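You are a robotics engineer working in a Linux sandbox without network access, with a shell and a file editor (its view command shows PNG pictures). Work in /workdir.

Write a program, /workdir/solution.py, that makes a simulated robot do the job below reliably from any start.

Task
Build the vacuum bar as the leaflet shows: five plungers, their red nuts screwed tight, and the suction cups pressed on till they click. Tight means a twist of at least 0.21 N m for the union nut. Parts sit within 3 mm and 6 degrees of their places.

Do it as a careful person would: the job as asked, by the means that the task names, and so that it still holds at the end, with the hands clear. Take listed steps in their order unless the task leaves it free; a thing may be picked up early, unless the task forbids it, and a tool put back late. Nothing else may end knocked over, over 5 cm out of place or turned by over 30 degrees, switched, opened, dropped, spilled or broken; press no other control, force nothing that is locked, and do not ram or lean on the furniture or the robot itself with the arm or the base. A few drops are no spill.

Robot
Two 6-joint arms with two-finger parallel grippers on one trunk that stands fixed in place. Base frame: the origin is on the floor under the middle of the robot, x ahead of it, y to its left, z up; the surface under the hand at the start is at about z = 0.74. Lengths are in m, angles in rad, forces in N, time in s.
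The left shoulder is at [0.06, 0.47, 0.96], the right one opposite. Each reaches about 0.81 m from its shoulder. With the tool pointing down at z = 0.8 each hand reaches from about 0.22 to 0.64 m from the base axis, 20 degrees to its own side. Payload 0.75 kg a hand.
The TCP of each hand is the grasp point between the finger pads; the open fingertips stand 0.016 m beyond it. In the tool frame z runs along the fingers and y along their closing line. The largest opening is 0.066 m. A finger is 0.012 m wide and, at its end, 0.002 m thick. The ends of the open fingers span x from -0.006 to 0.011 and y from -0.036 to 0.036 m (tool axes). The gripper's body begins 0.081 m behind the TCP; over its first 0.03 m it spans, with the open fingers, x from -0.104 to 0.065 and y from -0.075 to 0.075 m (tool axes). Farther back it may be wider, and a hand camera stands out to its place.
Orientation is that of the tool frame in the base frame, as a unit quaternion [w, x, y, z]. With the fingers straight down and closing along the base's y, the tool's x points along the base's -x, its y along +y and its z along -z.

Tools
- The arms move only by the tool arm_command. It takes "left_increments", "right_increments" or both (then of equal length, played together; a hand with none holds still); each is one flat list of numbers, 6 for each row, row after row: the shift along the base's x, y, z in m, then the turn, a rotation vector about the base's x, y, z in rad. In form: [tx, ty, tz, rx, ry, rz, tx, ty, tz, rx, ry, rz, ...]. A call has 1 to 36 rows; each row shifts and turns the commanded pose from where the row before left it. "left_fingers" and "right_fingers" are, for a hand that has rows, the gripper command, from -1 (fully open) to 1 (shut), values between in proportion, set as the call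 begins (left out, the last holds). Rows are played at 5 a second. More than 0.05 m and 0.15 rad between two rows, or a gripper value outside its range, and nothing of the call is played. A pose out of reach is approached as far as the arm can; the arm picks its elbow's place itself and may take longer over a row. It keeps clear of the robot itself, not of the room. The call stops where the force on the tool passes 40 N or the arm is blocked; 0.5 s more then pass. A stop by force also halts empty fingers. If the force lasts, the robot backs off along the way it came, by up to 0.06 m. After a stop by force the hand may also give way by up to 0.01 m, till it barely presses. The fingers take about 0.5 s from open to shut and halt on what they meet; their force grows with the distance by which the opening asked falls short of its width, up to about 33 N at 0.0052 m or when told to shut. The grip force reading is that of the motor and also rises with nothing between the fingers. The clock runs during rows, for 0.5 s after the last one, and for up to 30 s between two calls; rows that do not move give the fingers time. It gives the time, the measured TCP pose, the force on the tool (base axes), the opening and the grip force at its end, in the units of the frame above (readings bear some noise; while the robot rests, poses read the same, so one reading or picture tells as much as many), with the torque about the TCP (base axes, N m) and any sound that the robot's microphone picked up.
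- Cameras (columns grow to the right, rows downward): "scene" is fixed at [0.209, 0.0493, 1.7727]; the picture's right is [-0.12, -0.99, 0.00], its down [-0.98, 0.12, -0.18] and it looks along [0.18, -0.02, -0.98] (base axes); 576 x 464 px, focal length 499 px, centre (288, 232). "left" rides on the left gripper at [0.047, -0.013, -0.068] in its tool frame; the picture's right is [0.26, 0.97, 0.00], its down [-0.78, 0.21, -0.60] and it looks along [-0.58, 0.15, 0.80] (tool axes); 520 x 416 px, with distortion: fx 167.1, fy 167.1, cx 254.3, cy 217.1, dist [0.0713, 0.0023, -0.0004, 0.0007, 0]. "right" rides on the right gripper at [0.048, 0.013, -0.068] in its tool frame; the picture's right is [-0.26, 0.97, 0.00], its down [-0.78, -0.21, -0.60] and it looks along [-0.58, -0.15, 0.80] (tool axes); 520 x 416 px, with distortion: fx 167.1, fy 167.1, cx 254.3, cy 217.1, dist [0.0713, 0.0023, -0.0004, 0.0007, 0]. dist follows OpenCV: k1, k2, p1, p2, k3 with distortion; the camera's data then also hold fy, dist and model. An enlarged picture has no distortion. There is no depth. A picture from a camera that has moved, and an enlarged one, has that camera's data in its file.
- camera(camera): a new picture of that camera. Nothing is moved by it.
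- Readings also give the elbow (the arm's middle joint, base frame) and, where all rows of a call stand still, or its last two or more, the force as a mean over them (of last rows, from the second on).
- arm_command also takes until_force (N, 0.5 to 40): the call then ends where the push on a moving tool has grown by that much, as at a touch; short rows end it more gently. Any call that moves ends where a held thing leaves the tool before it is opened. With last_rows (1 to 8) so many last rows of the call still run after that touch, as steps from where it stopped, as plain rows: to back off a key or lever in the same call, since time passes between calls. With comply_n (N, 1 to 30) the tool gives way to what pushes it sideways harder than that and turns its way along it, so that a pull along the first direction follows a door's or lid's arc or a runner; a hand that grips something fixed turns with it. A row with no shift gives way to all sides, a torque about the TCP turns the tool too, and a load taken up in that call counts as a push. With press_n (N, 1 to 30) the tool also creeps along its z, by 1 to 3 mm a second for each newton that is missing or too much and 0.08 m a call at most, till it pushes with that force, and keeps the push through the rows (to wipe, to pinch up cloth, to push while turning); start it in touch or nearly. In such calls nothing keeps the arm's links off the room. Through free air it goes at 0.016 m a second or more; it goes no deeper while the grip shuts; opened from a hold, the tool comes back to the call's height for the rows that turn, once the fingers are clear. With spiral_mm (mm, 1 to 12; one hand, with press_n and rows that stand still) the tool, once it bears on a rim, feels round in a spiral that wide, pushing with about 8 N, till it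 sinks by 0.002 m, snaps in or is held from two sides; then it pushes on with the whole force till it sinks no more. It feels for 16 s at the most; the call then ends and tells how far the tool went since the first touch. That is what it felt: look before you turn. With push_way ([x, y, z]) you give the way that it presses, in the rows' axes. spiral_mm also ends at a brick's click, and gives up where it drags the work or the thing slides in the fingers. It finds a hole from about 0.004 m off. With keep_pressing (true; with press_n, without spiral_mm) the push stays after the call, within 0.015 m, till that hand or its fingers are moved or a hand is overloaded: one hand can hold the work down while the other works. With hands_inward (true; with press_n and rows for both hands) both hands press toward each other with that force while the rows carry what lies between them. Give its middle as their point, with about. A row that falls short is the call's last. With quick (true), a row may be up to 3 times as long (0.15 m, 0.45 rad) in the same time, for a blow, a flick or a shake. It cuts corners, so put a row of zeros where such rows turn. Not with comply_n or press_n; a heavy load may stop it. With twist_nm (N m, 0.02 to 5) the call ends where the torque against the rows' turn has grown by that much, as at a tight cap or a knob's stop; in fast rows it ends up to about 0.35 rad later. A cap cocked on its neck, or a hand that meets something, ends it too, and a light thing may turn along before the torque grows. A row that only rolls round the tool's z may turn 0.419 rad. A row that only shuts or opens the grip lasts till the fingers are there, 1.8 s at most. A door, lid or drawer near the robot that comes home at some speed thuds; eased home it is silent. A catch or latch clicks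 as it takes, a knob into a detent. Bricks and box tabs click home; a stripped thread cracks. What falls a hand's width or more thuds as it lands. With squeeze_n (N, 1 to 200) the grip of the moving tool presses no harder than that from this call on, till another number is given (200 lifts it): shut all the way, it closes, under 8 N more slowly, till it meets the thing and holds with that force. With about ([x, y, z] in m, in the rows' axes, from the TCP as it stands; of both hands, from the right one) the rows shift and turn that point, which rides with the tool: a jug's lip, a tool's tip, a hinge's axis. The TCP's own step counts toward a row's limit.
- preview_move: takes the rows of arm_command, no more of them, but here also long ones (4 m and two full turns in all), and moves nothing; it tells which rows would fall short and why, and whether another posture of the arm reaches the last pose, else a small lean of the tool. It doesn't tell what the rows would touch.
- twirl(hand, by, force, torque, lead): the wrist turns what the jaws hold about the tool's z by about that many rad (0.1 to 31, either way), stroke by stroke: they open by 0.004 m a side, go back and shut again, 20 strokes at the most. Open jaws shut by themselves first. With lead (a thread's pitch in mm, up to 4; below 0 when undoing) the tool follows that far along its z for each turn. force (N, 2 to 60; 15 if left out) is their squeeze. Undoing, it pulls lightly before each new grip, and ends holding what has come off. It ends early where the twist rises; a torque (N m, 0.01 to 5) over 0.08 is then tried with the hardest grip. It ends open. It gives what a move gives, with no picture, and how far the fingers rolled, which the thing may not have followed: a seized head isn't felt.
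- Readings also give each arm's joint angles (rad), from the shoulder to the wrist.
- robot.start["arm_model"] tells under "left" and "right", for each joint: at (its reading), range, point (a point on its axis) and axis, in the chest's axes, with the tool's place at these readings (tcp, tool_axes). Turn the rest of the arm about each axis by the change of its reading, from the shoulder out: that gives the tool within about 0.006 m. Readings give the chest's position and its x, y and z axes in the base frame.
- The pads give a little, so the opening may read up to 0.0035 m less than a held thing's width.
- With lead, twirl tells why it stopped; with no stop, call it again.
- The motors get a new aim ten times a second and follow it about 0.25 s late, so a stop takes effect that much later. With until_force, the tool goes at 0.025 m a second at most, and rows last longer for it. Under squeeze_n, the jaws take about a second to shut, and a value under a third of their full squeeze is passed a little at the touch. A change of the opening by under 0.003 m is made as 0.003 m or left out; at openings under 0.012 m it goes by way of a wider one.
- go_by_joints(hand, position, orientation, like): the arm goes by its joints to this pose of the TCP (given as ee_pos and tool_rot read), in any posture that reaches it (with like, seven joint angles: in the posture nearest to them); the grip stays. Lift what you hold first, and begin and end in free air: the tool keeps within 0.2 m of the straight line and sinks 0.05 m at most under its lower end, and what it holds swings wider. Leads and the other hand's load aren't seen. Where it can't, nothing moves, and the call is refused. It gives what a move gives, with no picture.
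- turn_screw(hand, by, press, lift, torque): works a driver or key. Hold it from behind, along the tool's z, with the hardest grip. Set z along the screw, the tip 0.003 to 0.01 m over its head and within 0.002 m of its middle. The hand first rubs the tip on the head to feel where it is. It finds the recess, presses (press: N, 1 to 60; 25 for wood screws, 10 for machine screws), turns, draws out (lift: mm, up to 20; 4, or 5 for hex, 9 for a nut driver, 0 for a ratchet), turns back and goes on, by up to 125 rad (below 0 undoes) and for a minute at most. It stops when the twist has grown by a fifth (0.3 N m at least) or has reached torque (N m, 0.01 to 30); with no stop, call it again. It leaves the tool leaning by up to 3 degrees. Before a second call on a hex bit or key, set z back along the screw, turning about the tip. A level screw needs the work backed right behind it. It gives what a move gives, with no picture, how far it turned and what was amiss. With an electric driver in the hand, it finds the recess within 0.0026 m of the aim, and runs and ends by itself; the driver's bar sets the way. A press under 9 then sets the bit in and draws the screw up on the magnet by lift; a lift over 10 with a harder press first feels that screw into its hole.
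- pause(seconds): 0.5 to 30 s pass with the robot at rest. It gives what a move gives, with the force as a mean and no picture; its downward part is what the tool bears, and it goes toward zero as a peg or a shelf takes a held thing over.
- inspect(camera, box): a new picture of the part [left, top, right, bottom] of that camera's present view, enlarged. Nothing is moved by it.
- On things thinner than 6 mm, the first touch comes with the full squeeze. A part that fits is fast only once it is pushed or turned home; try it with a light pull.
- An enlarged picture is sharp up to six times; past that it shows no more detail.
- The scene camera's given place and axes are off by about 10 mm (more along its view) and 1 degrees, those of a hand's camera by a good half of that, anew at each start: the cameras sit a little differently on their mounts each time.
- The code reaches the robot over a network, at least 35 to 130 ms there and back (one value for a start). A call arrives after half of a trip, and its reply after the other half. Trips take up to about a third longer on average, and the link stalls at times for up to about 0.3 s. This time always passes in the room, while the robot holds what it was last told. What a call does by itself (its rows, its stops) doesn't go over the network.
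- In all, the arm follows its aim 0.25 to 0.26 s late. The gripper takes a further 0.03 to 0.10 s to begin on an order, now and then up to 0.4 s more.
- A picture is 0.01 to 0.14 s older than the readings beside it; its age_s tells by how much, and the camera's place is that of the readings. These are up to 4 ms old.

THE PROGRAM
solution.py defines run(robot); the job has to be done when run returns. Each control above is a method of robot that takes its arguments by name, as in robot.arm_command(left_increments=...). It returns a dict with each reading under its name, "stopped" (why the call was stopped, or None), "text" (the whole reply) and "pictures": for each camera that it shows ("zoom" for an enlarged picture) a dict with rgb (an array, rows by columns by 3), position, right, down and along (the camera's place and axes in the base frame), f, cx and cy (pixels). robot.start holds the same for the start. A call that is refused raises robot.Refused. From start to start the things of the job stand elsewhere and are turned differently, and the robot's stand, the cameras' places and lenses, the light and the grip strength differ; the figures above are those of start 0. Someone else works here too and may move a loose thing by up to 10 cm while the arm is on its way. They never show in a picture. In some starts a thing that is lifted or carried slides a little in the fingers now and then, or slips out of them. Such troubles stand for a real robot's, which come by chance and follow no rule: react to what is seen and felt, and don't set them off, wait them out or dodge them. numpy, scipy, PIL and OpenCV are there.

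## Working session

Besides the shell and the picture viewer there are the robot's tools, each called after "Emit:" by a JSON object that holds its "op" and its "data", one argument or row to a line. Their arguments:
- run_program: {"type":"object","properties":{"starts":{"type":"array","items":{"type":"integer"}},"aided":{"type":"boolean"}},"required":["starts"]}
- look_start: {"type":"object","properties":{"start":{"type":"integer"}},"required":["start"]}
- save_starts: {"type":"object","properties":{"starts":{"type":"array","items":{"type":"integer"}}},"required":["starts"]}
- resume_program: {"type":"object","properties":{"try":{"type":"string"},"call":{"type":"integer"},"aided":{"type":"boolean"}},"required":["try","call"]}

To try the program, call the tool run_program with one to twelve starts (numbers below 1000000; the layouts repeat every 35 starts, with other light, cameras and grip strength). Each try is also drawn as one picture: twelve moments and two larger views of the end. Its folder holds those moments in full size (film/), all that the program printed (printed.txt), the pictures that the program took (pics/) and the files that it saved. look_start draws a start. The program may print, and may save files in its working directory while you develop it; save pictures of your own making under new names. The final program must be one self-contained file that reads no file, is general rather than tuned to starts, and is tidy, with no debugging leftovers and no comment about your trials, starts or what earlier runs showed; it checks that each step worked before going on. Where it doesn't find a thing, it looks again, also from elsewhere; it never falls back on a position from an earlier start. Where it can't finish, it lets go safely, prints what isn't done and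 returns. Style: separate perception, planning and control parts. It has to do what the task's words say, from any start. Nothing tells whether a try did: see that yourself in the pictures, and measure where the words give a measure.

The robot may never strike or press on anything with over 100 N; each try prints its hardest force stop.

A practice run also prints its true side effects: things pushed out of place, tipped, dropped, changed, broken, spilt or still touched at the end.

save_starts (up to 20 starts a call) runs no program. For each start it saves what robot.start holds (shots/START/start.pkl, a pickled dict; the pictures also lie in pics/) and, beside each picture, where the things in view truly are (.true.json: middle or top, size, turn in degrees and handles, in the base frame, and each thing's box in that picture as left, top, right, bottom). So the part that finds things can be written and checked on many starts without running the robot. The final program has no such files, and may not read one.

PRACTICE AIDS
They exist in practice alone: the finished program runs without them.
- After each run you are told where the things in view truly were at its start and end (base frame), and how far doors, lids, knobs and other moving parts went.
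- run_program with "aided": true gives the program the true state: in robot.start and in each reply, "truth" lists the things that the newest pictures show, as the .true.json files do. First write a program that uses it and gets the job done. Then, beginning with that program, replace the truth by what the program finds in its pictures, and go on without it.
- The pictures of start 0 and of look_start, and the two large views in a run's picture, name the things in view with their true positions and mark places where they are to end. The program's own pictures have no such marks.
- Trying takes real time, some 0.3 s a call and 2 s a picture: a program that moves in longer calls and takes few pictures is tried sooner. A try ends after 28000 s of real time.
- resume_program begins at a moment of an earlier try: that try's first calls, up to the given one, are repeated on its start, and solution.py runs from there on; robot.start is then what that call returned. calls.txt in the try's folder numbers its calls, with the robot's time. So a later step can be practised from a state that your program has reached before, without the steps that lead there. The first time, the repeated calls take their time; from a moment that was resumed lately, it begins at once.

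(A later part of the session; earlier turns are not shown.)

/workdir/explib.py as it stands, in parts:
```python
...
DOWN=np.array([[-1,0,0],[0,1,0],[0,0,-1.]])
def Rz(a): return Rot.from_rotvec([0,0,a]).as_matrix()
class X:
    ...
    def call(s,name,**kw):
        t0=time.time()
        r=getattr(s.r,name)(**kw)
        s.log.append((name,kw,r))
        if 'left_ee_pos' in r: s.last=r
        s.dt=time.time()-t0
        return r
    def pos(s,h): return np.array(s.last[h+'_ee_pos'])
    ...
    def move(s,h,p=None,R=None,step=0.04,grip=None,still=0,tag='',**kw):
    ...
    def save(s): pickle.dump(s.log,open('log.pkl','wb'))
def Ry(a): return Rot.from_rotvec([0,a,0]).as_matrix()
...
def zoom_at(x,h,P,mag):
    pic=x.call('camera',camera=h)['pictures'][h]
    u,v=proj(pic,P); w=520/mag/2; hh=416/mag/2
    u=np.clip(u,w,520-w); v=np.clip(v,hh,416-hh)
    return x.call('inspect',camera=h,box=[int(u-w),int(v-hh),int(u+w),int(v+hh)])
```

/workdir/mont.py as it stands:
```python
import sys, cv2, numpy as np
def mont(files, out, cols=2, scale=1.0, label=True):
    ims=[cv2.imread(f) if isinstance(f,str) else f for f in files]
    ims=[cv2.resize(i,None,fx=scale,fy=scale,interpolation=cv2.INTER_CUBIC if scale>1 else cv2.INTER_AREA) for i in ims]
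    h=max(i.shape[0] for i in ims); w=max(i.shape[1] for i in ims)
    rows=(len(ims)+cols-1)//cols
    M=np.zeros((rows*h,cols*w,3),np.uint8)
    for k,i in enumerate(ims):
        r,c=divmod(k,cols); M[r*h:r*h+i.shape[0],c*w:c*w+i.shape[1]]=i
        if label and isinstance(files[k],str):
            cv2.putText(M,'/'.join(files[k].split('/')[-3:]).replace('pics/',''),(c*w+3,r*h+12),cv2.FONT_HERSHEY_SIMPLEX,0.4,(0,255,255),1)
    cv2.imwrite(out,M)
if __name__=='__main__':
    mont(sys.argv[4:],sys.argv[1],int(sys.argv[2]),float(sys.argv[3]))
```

```bash
cd /workdir
cat > kin.py <<'EOF'
import numpy as np
from scipy.spatial.transform import Rotation as Rot
IDX=[0,1,3,4,5,6]
def rv(v): return Rot.from_rotvec(v).as_matrix()
def logR(R): return Rot.from_matrix(R).as_rotvec()
def quat2R(q): return Rot.from_quat([q[1],q[2],q[3],q[0]]).as_matrix()
class Kin:
    def __init__(s,start,h):
        m=start['arm_model'][h]; o=np.array([0,0,0.96])
        s.q0=np.array(m['at'])[IDX]; s.P=np.array(m['point'])[IDX]+o
        s.A=np.array(m['axis'])[IDX]; s.A/=np.linalg.norm(s.A,axis=1)[:,None]
        s.tcp=np.array(m['tcp'])+o; s.R0=Rot.from_matrix(np.array(m['tool_axes']).T).as_matrix()
    def fk(s,q,jac=False):
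        R=np.eye(3); t=np.zeros(3); P=[];A=[]
        for i in range(6):
            P.append(R@s.P[i]+t); A.append(R@s.A[i])
            Ri=rv(s.A[i]*(q[i]-s.q0[i])); t=R@(s.P[i]-Ri@s.P[i])+t; R=R@Ri
        p=R@s.tcp+t; Rt=R@s.R0
        if not jac: return p,Rt
        A=np.array(A); J=np.vstack([np.cross(A,p-np.array(P)).T,A.T]); return p,Rt,J
    def ik(s,p,R,q):
        q=np.array(q,float)
        for i in range(30):
            a,B,J=s.fk(q,True); e=np.r_[p-a,logR(R@B.T)]
            if abs(e).max()<1e-7: break
            q+=np.linalg.solve(J.T@J+1e-8*np.eye(6),J.T@e)
        return q
EOF
python3 - <<'EOF'
import pickle,numpy as np
from kin import *
np.set_printoptions(precision=4,suppress=True,linewidth=200)
for run in ['004_start0','004_start4','004_start12']:
  L=pickle.load(open(f'runs/{run}/log.pkl','rb')); st=L[0][2]
  for h in ('left','right'):
    K=Kin(st,h); cmd=[np.array(st[h+'_ee_pos']),quat2R(st[h+'_tool_rot'])]
    D=[];Tq=[];E=[];S=[]; ok=True; qp=K.q0
    for n,kw,r in L[1:]:
        if n!='arm_command' or h+'_increments' not in kw: continue
        for row in np.reshape(kw[h+'_increments'],(-1,6)): cmd=[cmd[0]+row[:3],rv(row[3:])@cmd[1]]
        if 'out of reach' in r['text']: ok=False
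        qr=np.array(r[h+'_joint angles'])[IDX]; p,R,J=K.fk(qr,True)
        E.append(np.r_[p-r[h+'_ee_pos'],logR(R@quat2R(r[h+'_tool_rot']).T)])
        if ok:
            q=K.ik(np.array(r[h+'_ee_pos']),quat2R(r[h+'_tool_rot']),qr); qc=K.ik(*cmd,qr)
            D.append(qc-q); Tq.append(-J.T@np.r_[r[h+'_contact_force'],r[h+'_wrist_torque']]); S.append(q-qp)
        qp=qr
    D=np.array(D);Tq=np.array(Tq);E=np.array(E)
    print(run,h,len(D),'fk err',abs(E).max(0))
    if len(D)>6:
        f=[np.polyfit(D[:,j],Tq[:,j],1) for j in range(6)]
        print('  K',np.array([a[0] for a in f]),'tau0',np.array([a[1] for a in f]),'res',np.array([np.std(np.polyval(f[j],D[:,j])-Tq[:,j]) for j in range(6)]))
    if run=='004_start0' and h=='left': print(np.c_[D*1000,Tq].round(2))
EOF
```

```text
004_start0 left 8 fk err [0.0006 0.0006 0.0008 0.0021 0.0017 0.0034]
  K [  23.2598  -29.6088  129.1228    8.3991 -161.6058    0.7556] tau0 [ 0.089  -0.801   0.8673  0.0972 -0.1492  0.006 ] res [0.2467 0.5563 1.4868 0.1313 1.165  0.0269]
[[  6.06  -1.47  21.22 -12.82 -15.8    9.69  -0.05   0.24   1.97  -0.01   1.2    0.  ]
 [  1.59  17.2  -34.54  10.38  17.64   2.15  -0.11  -1.81  -3.58   0.15  -2.96   0.02]
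 [  1.94  -1.42 -10.53  -5.99  -0.     3.88  -0.13  -0.23   2.56   0.05   1.73   0.05]
 [ -0.95  12.83 -30.13  -9.39  12.29  -0.35   0.16  -1.72  -3.72   0.18  -2.73  -0.04]
 [  0.08 -11.8   -3.25  10.19  -0.92  -9.45   0.42  -0.44   1.72   0.07   1.61   0.  ]
 [  7.37  15.4  -18.55 -15.22   2.6    7.61   0.53  -0.99  -3.19  -0.29  -2.19  -0.02]
 [  1.63  17.15 -27.2   -6.17  10.89   5.12  -0.05  -1.33  -3.44   0.17  -2.37   0.03]
 [  3.49 -18.6   -3.9   -2.29  -4.94   3.06   0.43  -1.01   0.81   0.19   0.99   0.03]]
004_start0 right 2 fk err [0.0003 0.0005 0.0009 0.0025 0.0035 0.0025]
004_start4 left 1 fk err [0.0003 0.0005 0.0009 0.0028 0.0033 0.0014]
004_start4 right 2 fk err [0.0006 0.0006 0.0005 0.0018 0.0037 0.0032]
004_start12 left 1 fk err [0.0005 0.0005 0.0008 0.0023 0.0014 0.0023]
004_start12 right 2 fk err [0.0006 0.0007 0.0006 0.002  0.0022 0.0021]
```

```bash
cd /workdir; cat > an_pose.py <<'EOF'
import pickle,numpy as np,cv2,sys
from kin import *
from scipy.optimize import least_squares
np.set_printoptions(precision=2,suppress=True,linewidth=200)
def proj(pic,P,pos,Rm):
    c=(P-pos)@Rm.T; xy=c[...,:2]/np.maximum(c[...,2:3],1e-3)
    k=pic['dist']; r2=(xy**2).sum(-1,keepdims=True); x=xy[...,:1]; y=xy[...,1:]
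    xy=xy*(1+k[0]*r2+k[1]*r2*r2)+np.concatenate([2*k[2]*x*y+k[3]*(r2+2*x*x),k[2]*(r2+2*y*y)+2*k[3]*x*y],-1)
    return xy*pic['f']+[pic['cx'],pic['cy']]
def blobs(rgb):
    f=rgb.astype(float); r,g,b=f[...,0],f[...,1],f[...,2]; out={}
    for n,m in (('union nut',(r>1.9*g)&(r>1.9*b)&(r>40)&(g<1.5*b+8)),('suction cup',(b>2.0*r)&(b>1.35*g)&(b>50))):
        cs,_=cv2.findContours(m.astype(np.uint8),cv2.RETR_EXTERNAL,cv2.CHAIN_APPROX_NONE); o=[]
        for c in cs:
            A=cv2.contourArea(c); hull=cv2.convexHull(c)
            if A<50 or A<0.9*cv2.contourArea(hull) or c.min()<2 or c[:,0,0].max()>517 or c[:,0,1].max()>413: continue
            M=cv2.moments(hull); o.append([M['m10']/M['m00']+.5,M['m01']/M['m00']+.5])
        out[n]=np.array(o).reshape(-1,2)
    return out
def data(run):
    L=pickle.load(open(f'runs/{run}/log.pkl','rb')); st=L[0][2]; T=st['truth']; out=[]
    for n,kw,r in L:
        if n=='arm_command': last=r
        if n=='camera' and kw['camera']!='scene':
            h=kw['camera']; pic=r['pictures'][h]; B=blobs(pic['rgb']); Rm=np.array([pic['right'],pic['down'],pic['along']]); pos=pic['position']
            x=np.zeros(6)
            for thr in (22,8,3):
                P=[];U=[]
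                for t in T:
                    if t['name'] in B and len(B[t['name']]):
                        c=np.array(t['centre'])+[0,0,0.002*(t['name']=='suction cup')]
                        if (c-pos)@Rm[2]<0.03: continue
                        d=np.linalg.norm(B[t['name']]-proj(pic,c,pos+x[:3],Rm@rv(x[3:]).T),axis=1)
                        if d.min()<thr: P.append(c);U.append(B[t['name']][d.argmin()])
                if len(P)<4: break
                P=np.array(P);U=np.array(U)
                s=least_squares(lambda x:np.r_[(proj(pic,P,pos+x[:3],Rm@rv(x[3:]).T)-U).ravel(),x[:3]*30],x,loss='soft_l1',f_scale=0.7); x=s.x
            if len(P)>=4: out.append(dict(h=h,q=np.array(last[h+'_joint angles'])[IDX],pic=pic,P=P,U=U,x=x,res=np.sqrt((s.fun**2).mean()),p=np.array(last[h+'_ee_pos']),R=quat2R(last[h+'_tool_rot']),Rm=Rm))
    return st,out
if __name__=='__main__':
  for run in sys.argv[1:]:
    st,out=data(run)
    for o in out:
        x=o['x']; dp=o['pic']['position']+x[:3]+rv(x[3:])@(o['p']-o['pic']['position'])-o['p']
        print(run[-3:],o['h'][0],len(o['P']),'%.1f'%o['res'],'q',o['q'],'dTCP',(dp*1000).round(0),'drot',np.degrees(x[3:]).round(1),'tool',np.degrees(o['R'].T@x[3:]).round(1))
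EOF
python3 an_pose.py 004_start0 004_start4
```

```text
rt0 r 7 0.4 q [ 0.5   0.37  1.68  0.05  1.21 -0.86] dTCP [ 6. -6.  2.] drot [2.1 0.5 0.5] tool [-1.  -1.8 -0.8]
rt0 r 7 0.4 q [0.74 1.08 0.28 0.05 1.76 1.82] dTCP [-3.  2.  2.] drot [0.3 1.2 1.1] tool [ 1.   0.8 -1.1]
rt0 r 8 0.6 q [ 0.7   0.23  1.87 -0.01  1.05  0.5 ] dTCP [-2. -7.  5.] drot [1.3 0.5 0.4] tool [-1.4  0.3 -0.4]
rt0 r 7 0.3 q [1.02 0.56 1.19 0.1  1.27 1.3 ] dTCP [-3. -2.  4.] drot [0.  0.6 0.5] tool [ 0.2  0.7 -0.4]
rt0 r 4 0.3 q [0.51 0.72 0.98 0.04 1.46 0.84] dTCP [ 1. -1.  1.] drot [0.1 1.8 0.9] tool [ 0.5  1.7 -0.9]
rt0 r 8 0.3 q [0.87 0.23 1.72 0.09 1.25 0.15] dTCP [ 1. -7.  5.] drot [1.  0.5 0.5] tool [-1.1 -0.2 -0.6]
rt0 r 4 0.4 q [ 0.88  0.67  1.23 -0.14  1.27  0.15] dTCP [ 4. -8.  7.] drot [1.2 1.7 0.7] tool [-2.   0.3 -0.8]
rt0 r 8 0.7 q [ 0.68  0.11  1.97 -0.03  1.05  0.32] dTCP [-2. -9.  3.] drot [1.7 0.3 0.4] tool [-1.7 -0.3 -0.4]
rt0 r 5 0.3 q [ 0.61  0.54  1.21 -0.04  1.34  1.19] dTCP [-4.  0.  1.] drot [-0.1  1.   0.9] tool [ 0.6  0.8 -0.9]
rt0 r 8 0.4 q [ 0.82 -0.09  2.08 -0.12  1.1  -0.6 ] dTCP [ 3. -7.  2.] drot [1.6 0.3 0.6] tool [-0.4 -1.7 -0.4]
rt0 r 5 0.3 q [ 0.95  0.1   1.9   0.02  1.12 -0.41] dTCP [ 3. -8.  3.] drot [1.7 0.1 0.5] tool [-0.5 -1.6 -0.5]
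rt0 r 6 0.4 q [ 0.57  0.27  1.59 -0.03  1.18  1.28] dTCP [-4. -0.  3.] drot [0.3 1.  0.6] tool [ 0.4  1.1 -0.6]
rt0 r 4 0.1 q [ 0.82  0.4   1.67 -0.09  0.95  0.01] dTCP [ 1. -7.  5.] drot [0.9 0.6 0.4] tool [-1.1 -0.4 -0.2]
rt0 r 8 0.5 q [0.74 0.06 2.15 0.08 0.94 0.72] dTCP [-4. -6.  6.] drot [1.  0.5 0.2] tool [-1.   0.5 -0.3]
rt0 r 7 0.4 q [ 1.1   0.52  1.51 -0.26  1.09  1.59] dTCP [-6. -3.  3.] drot [-0.1  1.3  0.4] tool [ 0.5  1.1 -0.5]
rt0 l 4 0.1 q [1.01 0.84 0.87 0.05 1.51 0.28] dTCP [-3. -5. -8.] drot [-1.6 -2.5 -1.6] tool [-0.6 -2.9  1.7]
rt0 l 6 0.2 q [1.   0.7  1.04 0.06 1.44 0.43] dTCP [ -4.  -4. -10.] drot [-1.7 -3.  -1.7] tool [-0.3 -3.3  1.8]
rt0 l 4 0.2 q [0.89 1.08 0.28 0.   1.76 0.34] dTCP [ 3. -6. -1.] drot [-2.6 -2.8 -1.5] tool [ 0.9 -3.8  1.6]
rt0 l 4 0.1 q [ 0.88  0.45  1.35 -0.18  1.21  0.11] dTCP [ 1. -4. -6.] drot [-1.4 -1.8 -2.5] tool [ 0.  -2.6  2.2]
rt0 l 6 0.1 q [ 0.74  0.91  0.55 -0.11  2.   -0.67] dTCP [-0. -3. -8.] drot [-1.3 -1.7 -1.5] tool [-1.8 -1.4  1.1]
rt4 r 7 0.6 q [ 0.42  0.33  1.74  0.04  1.2  -0.94] dTCP [-9. -6. -5.] drot [ 0.3  1.3 -2.6] tool [-1.5 -0.3  2.5]
rt4 r 5 0.2 q [0.72 1.06 0.31 0.03 1.75 2.09] dTCP [ 2.  0. -2.] drot [ 1.1  1.3 -1.5] tool [1.  1.3 1.5]
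rt4 r 5 0.5 q [ 0.67  0.21  1.88 -0.02  1.04  0.76] dTCP [-6.  0. -8.] drot [ 1.6  1.  -2.6] tool [-1.4  1.1  2.6]
rt4 r 6 0.3 q [1.   0.54 1.22 0.08 1.25 1.58] dTCP [ 0.  1. -3.] drot [ 0.3  2.1 -2. ] tool [0.7 1.6 2.3]
rt4 r 4 0.4 q [0.48 0.71 0.97 0.03 1.46 1.1 ] dTCP [10. -3. -5.] drot [ 4.   5.9 -2.4] tool [0.2 7.1 2.5]
rt4 r 7 0.2 q [0.83 0.2  1.74 0.1  1.25 0.41] dTCP [-9. -1. -6.] drot [-0.2  1.6 -2.4] tool [-0.6  1.4  2.5]
rt4 r 6 0.2 q [ 0.84  0.65  1.24 -0.13  1.25  0.41] dTCP [-6. -1. -4.] drot [-0.1  1.9 -2.8] tool [-0.6  2.   2.6]
rt4 r 6 0.5 q [ 0.64  0.09  1.97 -0.02  1.04  0.56] dTCP [-6. -0. -7.] drot [ 1.   1.9 -2.5] tool [-1.1  1.8  2.6]
rt4 r 4 0.3 q [ 0.58  0.55  1.18 -0.05  1.34  1.46] dTCP [12. -4. -3.] drot [ 3.5  5.1 -2.4] tool [1.7 5.8 2.7]
rt4 r 6 0.3 q [ 0.76 -0.1   2.08 -0.1   1.11 -0.38] dTCP [-10.  -8.  -9.] drot [ 0.1  1.  -2.7] tool [-0.9  0.6  2.6]
rt4 r 7 0.3 q [ 0.9   0.07  1.91  0.04  1.12 -0.18] dTCP [-10.  -6.  -6.] drot [-0.6  1.4 -2.6] tool [-0.8  1.1  2.6]
rt4 r 6 0.5 q [ 0.54  0.26  1.58 -0.04  1.18  1.54] dTCP [-2.  0. -9.] drot [ 2.3  0.6 -2.3] tool [-0.6  2.   2.6]
rt4 r 6 0.2 q [ 0.78  0.38  1.69 -0.07  0.94  0.25] dTCP [-7. -3. -6.] drot [ 0.1  1.8 -2.7] tool [-0.7  1.5  2.8]
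rt4 r 4 0.8 q [ 0.6   0.61  1.25 -0.13  1.15 -0.22] dTCP [-18.  -9. -21.] drot [ 1.3 -4.5  0.1] tool [ 2.6 -3.9  0.2]
rt4 r 4 0.2 q [0.7  0.04 2.15 0.07 0.94 0.98] dTCP [ -8.  -1. -11.] drot [ 2.3 -0.7 -2.4] tool [-2.5 -0.   2.3]
rt4 r 4 0.2 q [ 1.08  0.48  1.54 -0.28  1.08  1.89] dTCP [ 1.  0. -7.] drot [ 0.1  0.8 -2.7] tool [1.  0.5 2.6]
rt4 l 5 0.3 q [1.04 0.97 0.62 0.05 1.63 0.3 ] dTCP [  6.  -0. -19.] drot [0.9 1.8 1.4] tool [ 0.7  1.9 -1.4]
rt4 l 5 0.3 q [1.04 0.82 0.83 0.06 1.53 0.47] dTCP [  5.  -2. -19.] drot [1.4 1.9 1.8] tool [-0.1  2.3 -1.9]
rt4 l 5 0.3 q [ 0.88  1.09  0.24 -0.01  1.78  0.45] dTCP [  8.   3. -20.] drot [0.  2.1 0.9] tool [ 0.8  1.9 -0.9]
rt4 l 5 0.2 q [ 0.87  0.43  1.36 -0.2   1.2   0.23] dTCP [ 10.  -1. -17.] drot [0.4 2.1 2.5] tool [ 0.6  2.2 -2.3]
rt4 l 5 0.2 q [0.78 0.52 1.18 0.16 1.33 0.86] dTCP [  6.   0. -18.] drot [0.2 2.7 1.5] tool [-0.4  2.3 -2. ]
rt4 l 7 0.2 q [ 0.72  0.87  0.61 -0.13  1.97 -0.6 ] dTCP [  2.   1. -17.] drot [-0.2  1.9  1. ] tool [ 2.1  0.3 -0.3]
```

```bash
cd /workdir
cat > e3.py <<'EOF'
LOG=open('out.txt','w')
def print(*a): LOG.write(' '.join(map(str,a))+'\n'); LOG.flush()
def tilted(az,th): return Rz(az)@Ry(-th)@DOWN
def side(x,h,P,az,th,back,z,mag,zc):
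    u=np.array([np.cos(az),np.sin(az),0]); R=tilted(az,th)
    p=np.array([P[0],P[1],z])-u*back
    x.move(h,[p[0],p[1],0.93],R); x.move(h,p,step=0.02)
    x.call('camera',camera=h)
    zoom_at(x,h,[P[0],P[1],zc],mag); zoom_at(x,h,[P[0],P[1],zc],3)
    x.move(h,[p[0],p[1],0.93])
def run(robot):
    x=X(robot)
    x.move('left',[0.3,0.4,1.0],DOWN,grip=-1); x.move('right',[0.3,-0.4,1.0],DOWN,grip=-1)
    side(x,'left',[0.621,0.224],-0.3,0.85,0.04,0.795,4.5,0.769)
    side(x,'left',[0.437,0.155],-0.3,0.85,0.05,0.835,5,0.8)
    x.move('left',[0.3,0.4,1.0],DOWN)
    side(x,'right',[0.535,-0.317],0.0,0.85,0.04,0.785,6,0.752)
    side(x,'right',[0.371,-0.33],0.0,0.85,0.04,0.785,6,0.747)
    h='right'; K=Kin(robot.start,h)
    for p,R in (([0.42,-0.25,0.9],DOWN),([0.56,-0.06,0.95],tilted(0.7,0.5))):
        x.move(h,p,R)
        q=K.ik(*x.cmd[h],np.array(x.last[h+'_joint angles'])[IDX])
        for d in [0.05,-0.05,0.05,0.052,0.054,0.056,0.05,0.04,0.03,0.02,0.01,0.0,-0.01,-0.02,0,0.02,0.04,0]:
            w=np.array([1,-1,1,1,1,1.])*d
            x.move(h,*K.fk(q+w),step=0.01,tag='id')
    x.move(h,[0.46,-0.19,0.9],DOWN,grip=1)
    x.move(h,[0.41,-0.14,0.9]); x.move(h,[0.405,-0.10,0.9]); x.move(h,[0.405,-0.10,0.79],step=0.02)
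    x.call('camera',camera=h)
    for i in range(8):
        x.move(h,x.cmd[h][0]+[0.005,0,0],tag='push')
        if x.last[h+'_contact_force'][0]<-18: break
    r=x.call('camera',camera=h); print(r['truth'][0])
    x.move(h,x.cmd[h][0]+[-0.03,0,0]); x.move(h,x.cmd[h][0]+[0,0,0.12])
    x.save()
EOF
cat explib.py kin.py e3.py > solution.py
```

```text
(no output)
```

Emit:
{"op": "run_program", "data": {
  "starts": [0],
  "aided": true
}}

```text
start 0: the program ran to its end; ended at 91 s after 89 calls; force stops 0; side effects: none; picture: runs/005_start0/film.png
truly, at the start (base frame, m): vacuum bar middle [0.444, 0.015, 0.773], turned -87.0 degrees; spring plunger middle [0.3, 0.062, 0.769], turned -174.0 degrees; spring plunger middle [0.621, 0.224, 0.769], turned -70.0 degrees; spring plunger middle [0.38, 0.322, 0.769], turned 131.0 degrees; spring plunger middle [0.669, 0.234, 0.769], turned 10.0 degrees; spring plunger middle [0.349, 0.181, 0.769], turned 105.0 degrees; union nut middle [0.28, 0.189, 0.747], turned 119.0 degrees; suction cup middle [0.535, -0.317, 0.752], turned 138.0 degrees; union nut middle [0.371, -0.33, 0.747], turned 79.0 degrees; suction cup middle [0.289, -0.184, 0.752], turned -104.0 degrees; union nut middle [0.34, -0.065, 0.747], turned 23.0 degrees; suction cup middle [0.574, -0.185, 0.752], turned 173.0 degrees; union nut middle [0.314, -0.236, 0.747], turned 9.0 degrees; suction cup middle [0.571, 0.03, 0.752], turned -174.0 degrees; union nut middle [0.276, -0.333, 0.747], turned -157.0 degrees; suction cup middle [0.551, -0.102, 0.752], turned 20.0 degrees
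truly, at the end (base frame, m): vacuum bar middle [0.447, 0.016, 0.773], turned -86.0 degrees; spring plunger middle [0.3, 0.062, 0.769], turned -174.0 degrees; spring plunger middle [0.621, 0.224, 0.769], turned -70.0 degrees; spring plunger middle [0.38, 0.322, 0.769], turned 131.0 degrees; spring plunger middle [0.669, 0.234, 0.769], turned 10.0 degrees; spring plunger middle [0.349, 0.181, 0.769], turned 105.0 degrees; union nut middle [0.28, 0.189, 0.747], turned 119.0 degrees; suction cup middle [0.535, -0.317, 0.752], turned 138.0 degrees; union nut middle [0.371, -0.33, 0.747], turned 79.0 degrees; suction cup middle [0.289, -0.184, 0.752], turned -104.0 degrees; union nut middle [0.34, -0.065, 0.747], turned 23.0 degrees; suction cup middle [0.574, -0.185, 0.752], turned 173.0 degrees; union nut middle [0.314, -0.236, 0.747], turned 9.0 degrees; suction cup middle [0.571, 0.03, 0.752], turned -174.0 degrees; union nut middle [0.276, -0.333, 0.747], turned -157.0 degrees; suction cup middle [0.551, -0.102, 0.752], turned 20.0 degrees
```

```bash
cd /workdir; R=$(ls -d runs/* | tail -1); grep -E "push|name" $R/out.txt | cut -c1-170; python3 mont.py tmp/a.png 4 0.9 $R/pics/*zoom.png
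```

```text
[79] push t=82.8 pos=[0.4053, -0.1048, 0.7906] err_mm=[-4.7 -4.8  0.6] err_deg=[-0.1  0.1 -0.1] F=[-7.7, -7.0, 1.0] T=[0.08, -0.13, 0.02] gap=0.0 gf=25.6 stop=None real=0
[80] push t=83.6 pos=[0.4108, -0.1045, 0.7905] err_mm=[-4.2 -4.5  0.5] err_deg=[-0.1  0.1 -0.1] F=[-7.2, -7.4, 1.2] T=[0.1, -0.15, 0.03] gap=0.0 gf=25.7 stop=None real=0.
[81] push t=84.5 pos=[0.4148, -0.1049, 0.7901] err_mm=[-5.2 -4.9  0.1] err_deg=[-0.1  0.1  0. ] F=[-7.2, -7.4, 1.6] T=[0.1, -0.21, 0.04] gap=0.0 gf=26.2 stop=None real=1.
[82] push t=85.3 pos=[0.4203, -0.1047, 0.7904] err_mm=[-4.7 -4.7  0.4] err_deg=[-0.1  0.1  0. ] F=[-6.9, -7.7, 1.4] T=[0.08, -0.19, 0.02] gap=0.0 gf=26.1 stop=None real=1
[83] push t=86.1 pos=[0.4243, -0.1039, 0.79] err_mm=[-5.7 -3.9  0. ] err_deg=[-0.2  0.2  0.1] F=[-8.4, -7.8, 2.3] T=[0.1, -0.19, 0.03] gap=0.0 gf=25.9 stop=None real=1.0 
[84] push t=87.0 pos=[0.4244, -0.1039, 0.7901] err_mm=[-10.6  -3.9   0.1] err_deg=[-0.6  0.8  0.3] F=[-14.9, -12.2, 5.4] T=[0.13, -0.18, -0.01] gap=0.0 gf=25.7 stop=None 
[85] push t=87.8 pos=[0.4267, -0.1023, 0.7906] err_mm=[-13.3  -2.3   0.6] err_deg=[-0.7  1.1  0.6] F=[-16.5, -12.9, 8.1] T=[0.15, -0.17, 0.05] gap=0.0 gf=25.7 stop=None r
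[86] push t=88.6 pos=[0.4297, -0.1001, 0.7905] err_mm=[-15.3  -0.1   0.5] err_deg=[-0.5  1.   0.9] F=[-17.3, -14.2, 7.4] T=[0.18, -0.16, 0.03] gap=0.0 gf=25.4 stop=None r
{'name': 'vacuum bar', 'centre': [0.447, 0.016, 0.773], 'size': [0.366, 0.09, 0.066], 'yaw': -86.0, 'tilt': 0, 'foot_top_z': [0.74, 0.806]}
```

View /workdir/tmp/a.png

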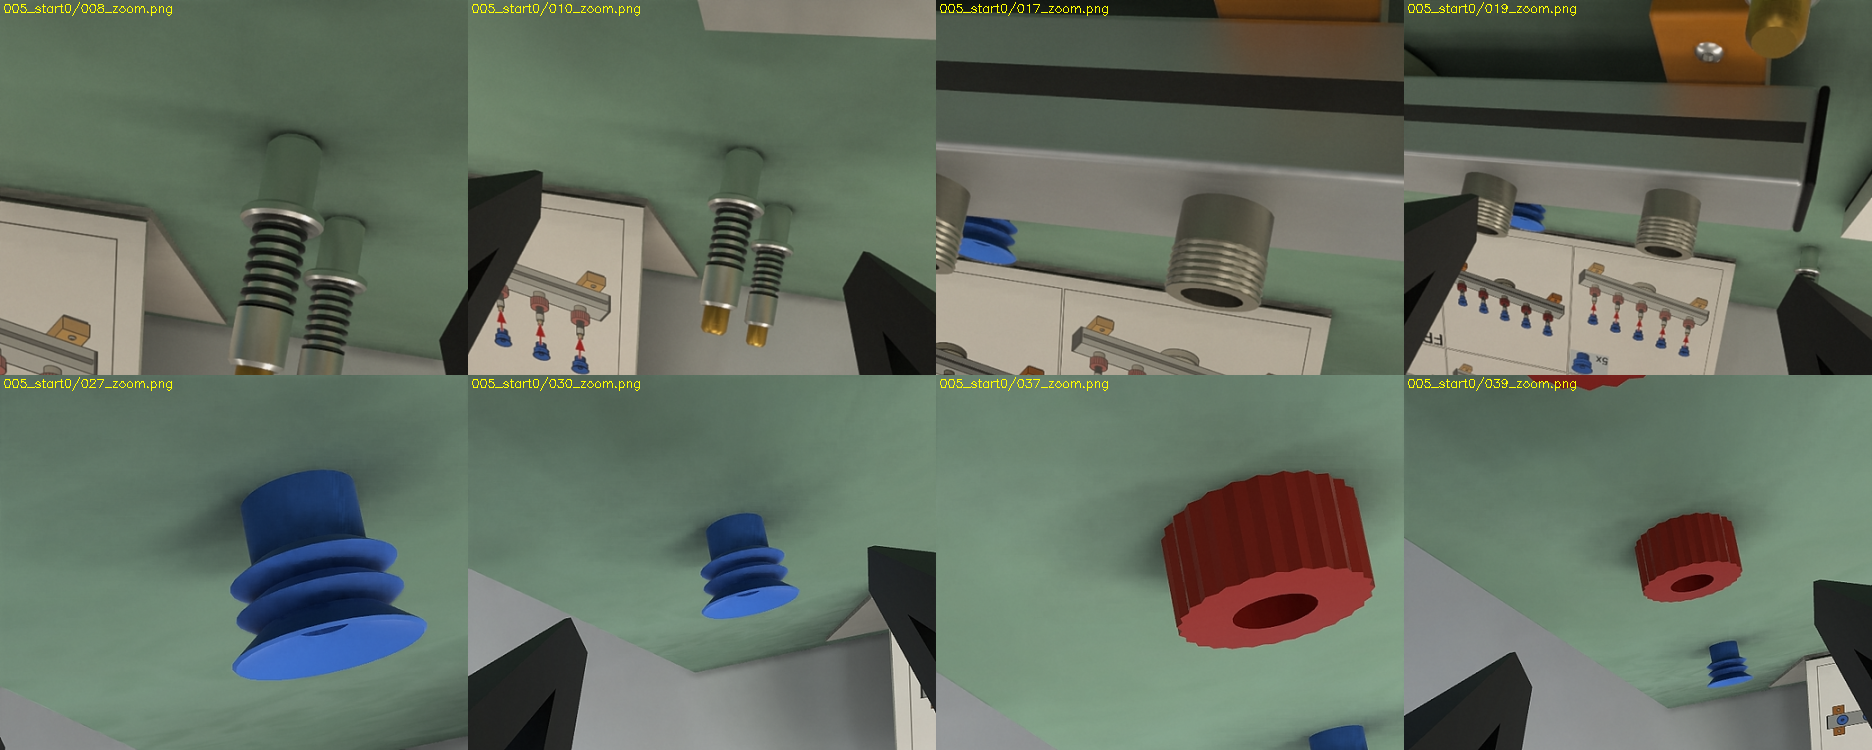

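```bash
cd /workdir
python3 - <<'EOF'
import pickle,numpy as np
from kin import *
np.set_printoptions(precision=1,suppress=True,linewidth=200)
L=pickle.load(open('runs/005_start0/log.pkl','rb')); st=L[0][2]; h='right'
K=Kin(st,h); cmd=[np.array(st[h+'_ee_pos']),quat2R(st[h+'_tool_rot'])]
tags={int(l.split(']')[0][1:]):l.split()[1] for l in open('runs/005_start0/out.txt') if l[0]=='['}
qp=None
for i,(n,kw,r) in enumerate(L):
    if n=='inspect' and i<9: print(kw,{k:(np.round(v,3).tolist()) for k,v in r['pictures']['zoom'].items() if k!='rgb'}, L[i-1][2]['pictures'].get('left',{}).get('along'))
    if n!='arm_command' or h+'_increments' not in kw: continue
    for row in np.reshape(kw[h+'_increments'],(-1,6)): cmd=[cmd[0]+row[:3],rv(row[3:])@cmd[1]]
    if 'out of reach' in r['text']: print('OOR')
    qr=np.array(r[h+'_joint angles'])[IDX]; p,R,J=K.fk(qr,True); qc=K.ik(*cmd,qr)
    if tags[i]=='id':
        F=np.array(r[h+'_contact_force']);T=np.array(r[h+'_wrist_torque'])
        print(i,'dq',((qr-qp)*1000).round(0),'cmd-q',((qc-qr)*1000).round(0),'JpF',(-J[:3].T@F)[:3].round(1),'T',(-J[3:].T@T)[3:]*100)
    qp=qr
EOF
```

```text
{'camera': 'left', 'box': [196, 132, 312, 224]} {'position': [0.499, 0.249, 0.81], 'right': [0.133, 0.97, -0.204], 'down': [0.126, 0.188, 0.974], 'along': [0.983, -0.155, -0.097], 'f': 755.4, 'cx': 261.4, 'cy': 381.8, 'age_s': 0.12} [ 1.  -0.2 -0.1]
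37 dq [ 45. -24.  26.  47.  58.  50.] cmd-q [  5. -11.   0.   2.   5.   2.] JpF [ 0.3 -0.4  2.6] T [ 8.3 21.5  4.6]
38 dq [ -96.   76.  -84.  -91.  -93. -101.] cmd-q [  1.  13. -16.  -7.  -2.   3.] JpF [ 0.1 -0.9 -3.1] T [ -7.1 -16.5  -4.6]
39 dq [ 95. -82.  86.  94.  98.  98.] cmd-q [ 6. -5. -2. -1.  0.  5.] JpF [ 0.3 -0.2  2.5] T [ 7.  10.9  1.1]
40 dq [ 1. -1.  3.  2.  0.  1.] cmd-q [ 7. -6. -3. -1.  2.  6.] JpF [0.6 0.1 2.6] T [7.4 6.8 5. ]
41 dq [ 6. -4.  4.  0.  0.  6.] cmd-q [ 3. -4. -5.  1.  4.  2.] JpF [ 0.  -0.1  2.5] T [8.5 4.8 4.8]
42 dq [0. 0. 0. 5. 7. 0.] cmd-q [ 5. -6. -3. -2. -1.  4.] JpF [-0.1 -0.6  1.3] T [10.8 16.7  6.3]
43 dq [ 0. -2.  0. -1.  0.  0.] cmd-q [-1.  2. -9. -7. -7. -2.] JpF [ 0.  -0.4  0. ] T [ -4.4 -22.4  -1.9]
44 dq [-11.   0.  -5. -11.  -9. -14.] cmd-q [  0.  12. -14.  -6.  -8.   2.] JpF [ 0.  -0.2 -1.4] T [-11.2 -21.7  -8.5]
45 dq [-14.   7.  -7.  -5. -15. -13.] cmd-q [  4.  15. -17. -11.  -3.   5.] JpF [-0.4 -0.5 -2. ] T [ -8.8 -18.4  -3.4]
46 dq [ -9.  12. -14. -11.  -4. -12.] cmd-q [  3.  13. -13. -10.  -9.   7.] JpF [-0.3 -0.  -2.3] T [-11.4 -22.3  -2.3]
47 dq [-10.   9. -11.  -8.  -9.  -7.] cmd-q [  3.  14. -12. -12. -10.   4.] JpF [-0.1 -0.7 -3. ] T [ -7.2 -18.7  -0.2]
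48 dq [ -7.   5.  -3. -13. -17. -10.] cmd-q [  0.  19. -19.  -9.  -3.   4.] JpF [ 0.   0.1 -2.4] T [ -8.7 -17.3  -3.1]
49 dq [-10.  16. -16.  -8.  -2.  -5.] cmd-q [  0.  13. -13. -11. -11.  -1.] JpF [-0.4 -0.1 -2.3] T [-11.7 -22.   -2. ]
50 dq [ -9.  11.  -9. -14. -14. -14.] cmd-q [ -1.  12. -14.  -7.  -7.   3.] JpF [-0.3 -0.6 -2.5] T [ -8.5 -19.6  -2.9]
51 dq [19.  0.  7. 14.  9. 21.] cmd-q [ 0. -8. -1. -1.  4.  2.] JpF [-0.2 -0.2  2.6] T [ 9.6 19.   3. ]
52 dq [ 19. -21.  23.  15.  21.  22.] cmd-q [ 1. -7. -4.  4.  3.  0.] JpF [-0.1 -0.1  2.6] T [ 5.9 22.5  6.2]
53 dq [ 21. -20.  19.  23.  21.  21.] cmd-q [ 0. -7. -3.  1.  2. -1.] JpF [ 0.  -0.3  1.9] T [ 8.3 22.5  3.4]
54 dq [-38.  16. -26. -33. -30. -43.] cmd-q [ -2.  17. -17.  -6.  -8.   2.] JpF [-0.3 -0.2 -2.4] T [ -9.6 -12.8  -6. ]
56 dq [ 53. -19.  41.  40.  39.  51.] cmd-q [  4. -21. -16.  -9.  12.  10.] JpF [0.2 0.6 3.8] T [10.1 20.5  4.5]
57 dq [-105.   75.  -95.  -80.  -86. -114.] cmd-q [  9.   4. -21. -29.  -2.  24.] JpF [ 0.1 -1.  -3.3] T [ -9.7 -21.6  -9.7]
58 dq [103. -69.  79.  84. 101. 107.] cmd-q [  6. -27.  -0. -13.  -3.  17.] JpF [ 0.1 -0.3  2.7] T [10.2 19.   5.4]
59 dq [0. 0. 0. 1. 2. 3.] cmd-q [  8. -29.   2. -12.  -3.  16.] JpF [0.3 0.5 2.4] T [4.3 9.5 1.5]
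60 dq [ 2. -4.  5.  4.  0.  2.] cmd-q [  8. -27.  -1. -14.  -1.  16.] JpF [0.3 0.1 3.3] T [8.3 4.6 5.5]
61 dq [ 3. -2.  5.  0.  0.  2.] cmd-q [  7. -27.  -4. -12.   1.  16.] JpF [0.4 0.8 4.1] T [ 0.6 -9.9  0.4]
62 dq [-2. -1.  2.  0. -2. -2.] cmd-q [  3. -20. -12. -18.  -3.  12.] JpF [ 0.1 -0.8  0.7] T [ -6.  -16.1  -0.8]
63 dq [-14.   0.   0.  -5. -14. -14.] cmd-q [  7. -10. -22. -23.   1.  16.] JpF [-0.2 -0.7 -0.3] T [ -4.9 -19.6  -1.5]
64 dq [-7.  0. -5. -9. -8. -7.] cmd-q [  4.   0. -27. -24.  -1.  13.] JpF [-0.5 -0.7 -2.4] T [-10.6 -18.5  -5.6]
65 dq [ -8.   7. -19. -14.  -7.  -8.] cmd-q [  2.   3. -18. -20.  -4.  11.] JpF [-0.2 -2.3 -4.3] T [-6.6  8.3 -7.8]
66 dq [-14.   8.  -9.  -5.  -7. -13.] cmd-q [  6.   5. -19. -25.  -7.  14.] JpF [ 0.2 -1.5 -3.7] T [-11.2  -8.9  -5.4]
67 dq [ -7.   7.  -2. -14. -18.  -8.] cmd-q [  3.   8. -27. -21.   1.  12.] JpF [-0.5 -1.  -3.2] T [ -8.7 -18.7  -4.5]
68 dq [-14.  12. -19.  -4.  -3. -13.] cmd-q [  7.   6. -18. -27.  -6.  15.] JpF [-0.1 -1.  -2.9] T [ -7.2 -17.2  -4.7]
69 dq [ -9.  14. -16. -14. -11. -10.] cmd-q [  6.   2. -12. -23.  -5.  15.] JpF [ 0.3 -1.4 -3.7] T [-6.8 19.1 -4.8]
70 dq [19.  0. 18. 18.  9. 17.] cmd-q [  7. -18. -10. -21.   6.  18.] JpF [-0.2  0.4  3. ] T [3.2 8.9 0.9]
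71 dq [ 23. -12.  21.  10.  17.  28.] cmd-q [  4. -26. -11. -11.   9.  10.] JpF [0.8 0.9 4.4] T [  9.  -11.4   6.1]
72 dq [ 21. -23.  22.  23.  16.  16.] cmd-q [  3. -23. -13. -14.  13.  14.] JpF [0.2 0.3 3.6] T [ 9.1 19.9  2.3]
73 dq [-42.   7. -24. -33. -30. -37.] cmd-q [  5.  10. -29. -21.   3.  11.] JpF [-0.4 -0.9 -2.9] T [ -8.6 -20.1  -6.2]
```

```bash
cd /workdir; cat > an_rect.py <<'EOF'
import pickle,numpy as np,cv2
from kin import *
L=pickle.load(open('runs/005_start0/log.pkl','rb'))
Z=[r['pictures']['zoom'] for n,kw,r in L if n=='inspect']
from mont import mont
crop=[(1,(230,140,360,400)),(2,(240,190,400,370)),(4,(240,90,490,360)),(6,(230,90,500,320))]
ims=[]
for k,(a,b,c,d) in crop:
    im=Z[k]['rgb'][b:d,a:c,::-1]; s=3 if k>1 else 3
    im=cv2.resize(im,None,fx=s,fy=s,interpolation=cv2.INTER_CUBIC); im=np.clip(im*1.4,0,255).astype(np.uint8); ims.append(im[::-1,::-1])
a=Z[0]['rgb'][130:416,230:430,::-1]; ims.insert(1,np.clip(cv2.resize(a,None,fx=2.8,fy=2.8,interpolation=cv2.INTER_CUBIC)*1.4,0,255).astype(np.uint8)[::-1,::-1])
H=max(i.shape[0] for i in ims[:3])
cv2.imwrite('tmp/a.png',np.hstack([np.pad(i,((0,H-i.shape[0]),(0,0),(0,0))) for i in ims[:3]]))
EOF
python3 an_rect.py
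```

```text
(no output)
```

View /workdir/tmp/a.png

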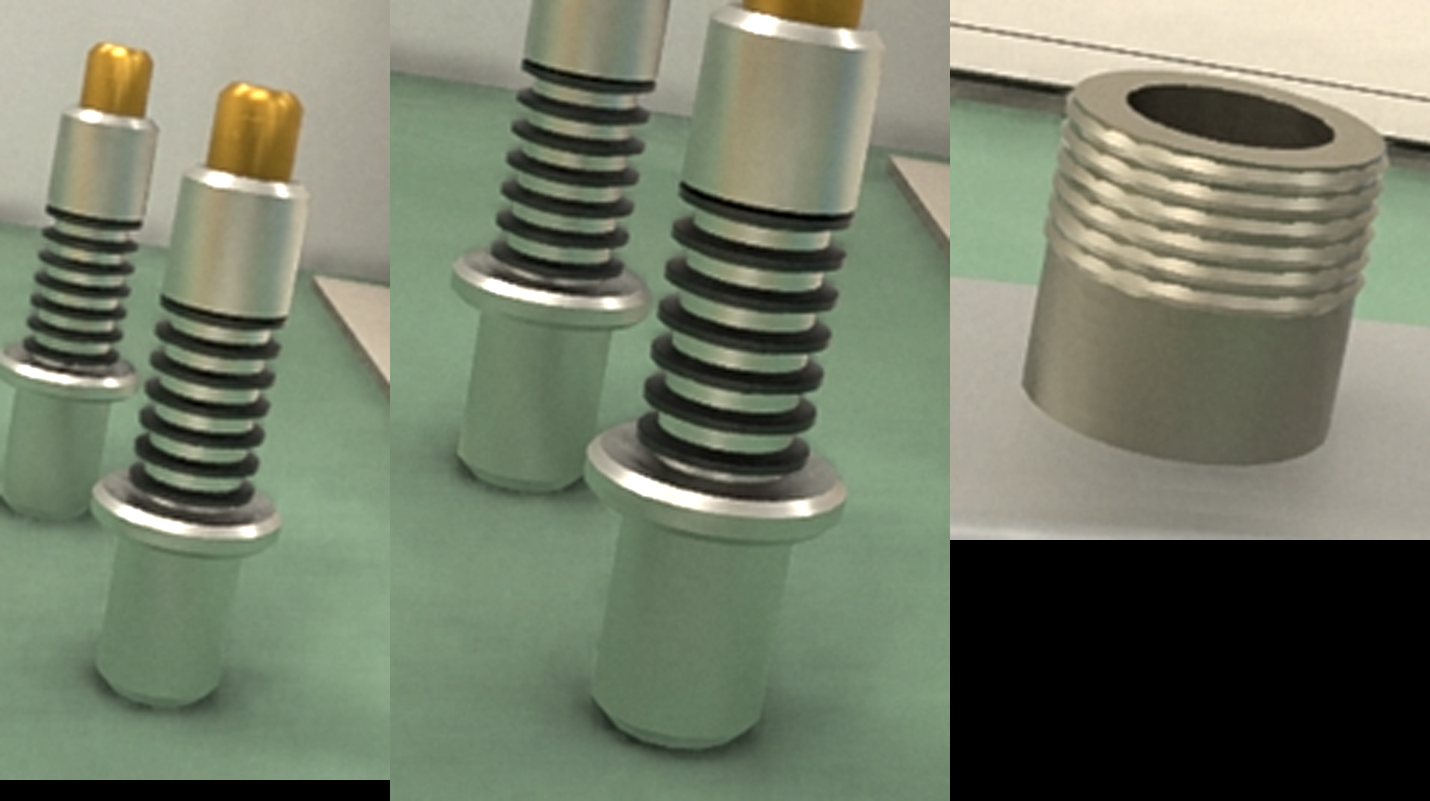

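```bash
cd /workdir; cat > an_cal.py <<'EOF'
from an_pose import *
def grav(K,q):
    # gravity levers: torque of unit masses at elbow, wrist, hand about each joint
    R=np.eye(3); t=np.zeros(3); P=[];A=[]
    for i in range(6):
        P.append(R@K.P[i]+t); A.append(R@K.A[i]); Ri=rv(K.A[i]*(q[i]-K.q0[i])); t=R@(K.P[i]-Ri@K.P[i])+t; R=R@Ri
    tcp=R@K.tcp+t; Rt=R@K.R0
    M=[(1,0.8,(P[1]+P[2])/2),(2,0.6,(P[2]+P[4])/2),(3,0.3,P[4]),(5,0.7,tcp+Rt@[-0.015,0,-0.11])]
    return np.array([sum(m*A[j]@np.cross(c-P[j],[0,0,-9.81]) for k,m,c in M if k>=j) for j in range(6)])
for run in ['004_start0','004_start4','004_start12']:
    st,out=data(run)
    for h in ('right','left'):
        O=[o for o in out if o['h']==h and len(o['P'])>=5 and o['res']<0.75]
        if len(O)<6: continue
        K=Kin(st,h); ids={}
        for o in O:
            o['g']=grav(K,o['q']); o['fk']=K.fk(o['q']); o['ids']=[ids.setdefault(tuple(p),len(ids)) for p in o['P']]
        def res(x,mode):
            r=[]
            for o in O:
                dq=x[:6]+(x[12:18]*o['g'] if mode>0 else 0)
                p,R=K.fk(o['q']+dq); dR=R@o['fk'][1].T; 
                tp=o['p']+p-o['fk'][0]; tR=dR@o['R']
                cpos=tp+tR@(o['R'].T@(o['pic']['position']-o['p'])+x[6:9]); Rm=o['Rm']@o['R']@rv(x[9:12]).T@tR.T
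                r.append((proj(o['pic'],o['P']+x[18:].reshape(-1,3)[o['ids']],cpos,Rm)-o['U']).ravel()/0.4)
            return np.r_[np.concatenate(r),x[:6]/0.03,x[6:9]/0.005,x[9:12]/0.012,x[12:18]/0.02,x[18:]/0.0005]
        for mode in (0,1):
            s=least_squares(res,np.zeros(18+3*len(ids)),args=(mode,),loss='soft_l1',x_scale=0.01); n=len(s.x); r=s.fun[:-n]*0.4
            print(run,h,len(O),mode,'rms px %.2f med %.2f'%(np.sqrt((r**2).mean()),np.median(abs(r))),'off deg',np.degrees(s.x[:6]),'cam',s.x[6:9]*1000,np.degrees(s.x[9:12]),'c',s.x[12:18]*1000)
        print('   single picture rms',np.mean([o['res'] for o in O]).round(2))
EOF
python3 an_cal.py
```

```text
004_start0 right 12 0 rms px 0.42 med 0.26 off deg [-0.43  0.11  0.19  1.15 -0.36 -1.12] cam [ 5.2  -4.52 -5.37] [ 0.29 -0.48 -0.17] c [ 0.  0. -0. -0.  0. -0.]
004_start0 right 12 1 rms px 0.40 med 0.25 off deg [-0.43  0.03 -0.11  1.16 -0.53 -1.16] cam [ 5.1  -4.33 -5.65] [ 0.36 -0.43 -0.15] c [ -0.     0.03   2.36  -5.23  -7.29 -11.57]
   single picture rms 0.43
004_start4 right 11 0 rms px 0.44 med 0.26 off deg [-0.69 -0.46  0.3   1.13  0.99  1.59] cam [4.74 7.3  5.39] [0.12 0.51 0.25] c [-0. -0. -0.  0.  0. -0.]
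004_start4 right 11 1 rms px 0.46 med 0.24 off deg [-0.69  0.16 -0.45  1.1   0.93  1.6 ] cam [5.21 7.04 4.37] [0.09 0.43 0.23] c [-0.   -0.87  2.88  0.1  -1.46  0.24]
   single picture rms 0.37
004_start4 left 6 0 rms px 0.31 med 0.15 off deg [-1.05  0.25 -0.18  2.3   0.99  0.42] cam [-7.38  0.68 17.44] [-0.95  0.11 -0.08] c [-0. -0.  0. -0.  0. -0.]
004_start4 left 6 1 rms px 0.28 med 0.14 off deg [-1.11  0.68 -0.76  2.42  0.87  0.33] cam [-6.68  0.93 15.91] [-1.11  0.12 -0.06] c [  0.    -0.46   2.33   3.34 -17.6   -7.86]
   single picture rms 0.26
004_start12 right 15 0 rms px 0.49 med 0.25 off deg [-0.89 -0.49  0.39  1.79  0.65 -1.06] cam [-1.02  0.38  6.02] [ 0.09 -0.26  0.04] c [-0. -0. -0.  0.  0.  0.]
004_start12 right 15 1 rms px 0.48 med 0.25 off deg [-0.92  0.03  0.06  1.84  0.52 -1.07] cam [-0.62  0.51  4.  ] [ 0.13 -0.26  0.02] c [ -0.    -0.64   1.46  -8.94 -14.02   1.54]
   single picture rms 0.37
```

```bash
cd /workdir
cat > e4.py <<'EOF'
LOG=open('out.txt','w')
def print(*a): LOG.write(' '.join(map(str,a))+'\n'); LOG.flush()
def tilted(az,th): return Rz(az)@Ry(-th)@DOWN
def run(robot):
    x=X(robot)
    for h,sg in (('left',1),('right',-1)):
        x.move(h,[0.3,sg*0.14,1.0],Ry(0.0)@DOWN,grip=-1)
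        for g in (-1,-0.3,0.4,1):
            x.move(h,grip=g,still=3)
            x.call('inspect',camera=h,box=[168,140,342,279])
            if g in (-1,1): x.call('camera',camera=h)
    x.move('right',[0.3,-0.2,1.0],grip=-1)
    x.move('right',[0.33,-0.10,1.0],tilted(np.pi/2,0.95))
    x.move('left',[0.33,0.09,0.97],grip=-1)
    for yaw in (0,np.pi/2,-np.pi/2):
        x.move('left',None,Rz(yaw)@DOWN)
        zoom_at(x,'right',x.pos('left')+[0,0,0.10],1.4)
        zoom_at(x,'right',x.pos('left')+[0,0,0.03],4)
    x.move('left',None,grip=1,still=3)
    zoom_at(x,'right',x.pos('left')+[0,0,0.03],4)
    x.save()
EOF
cat explib.py kin.py e4.py > solution.py
```

```text
(no output)
```

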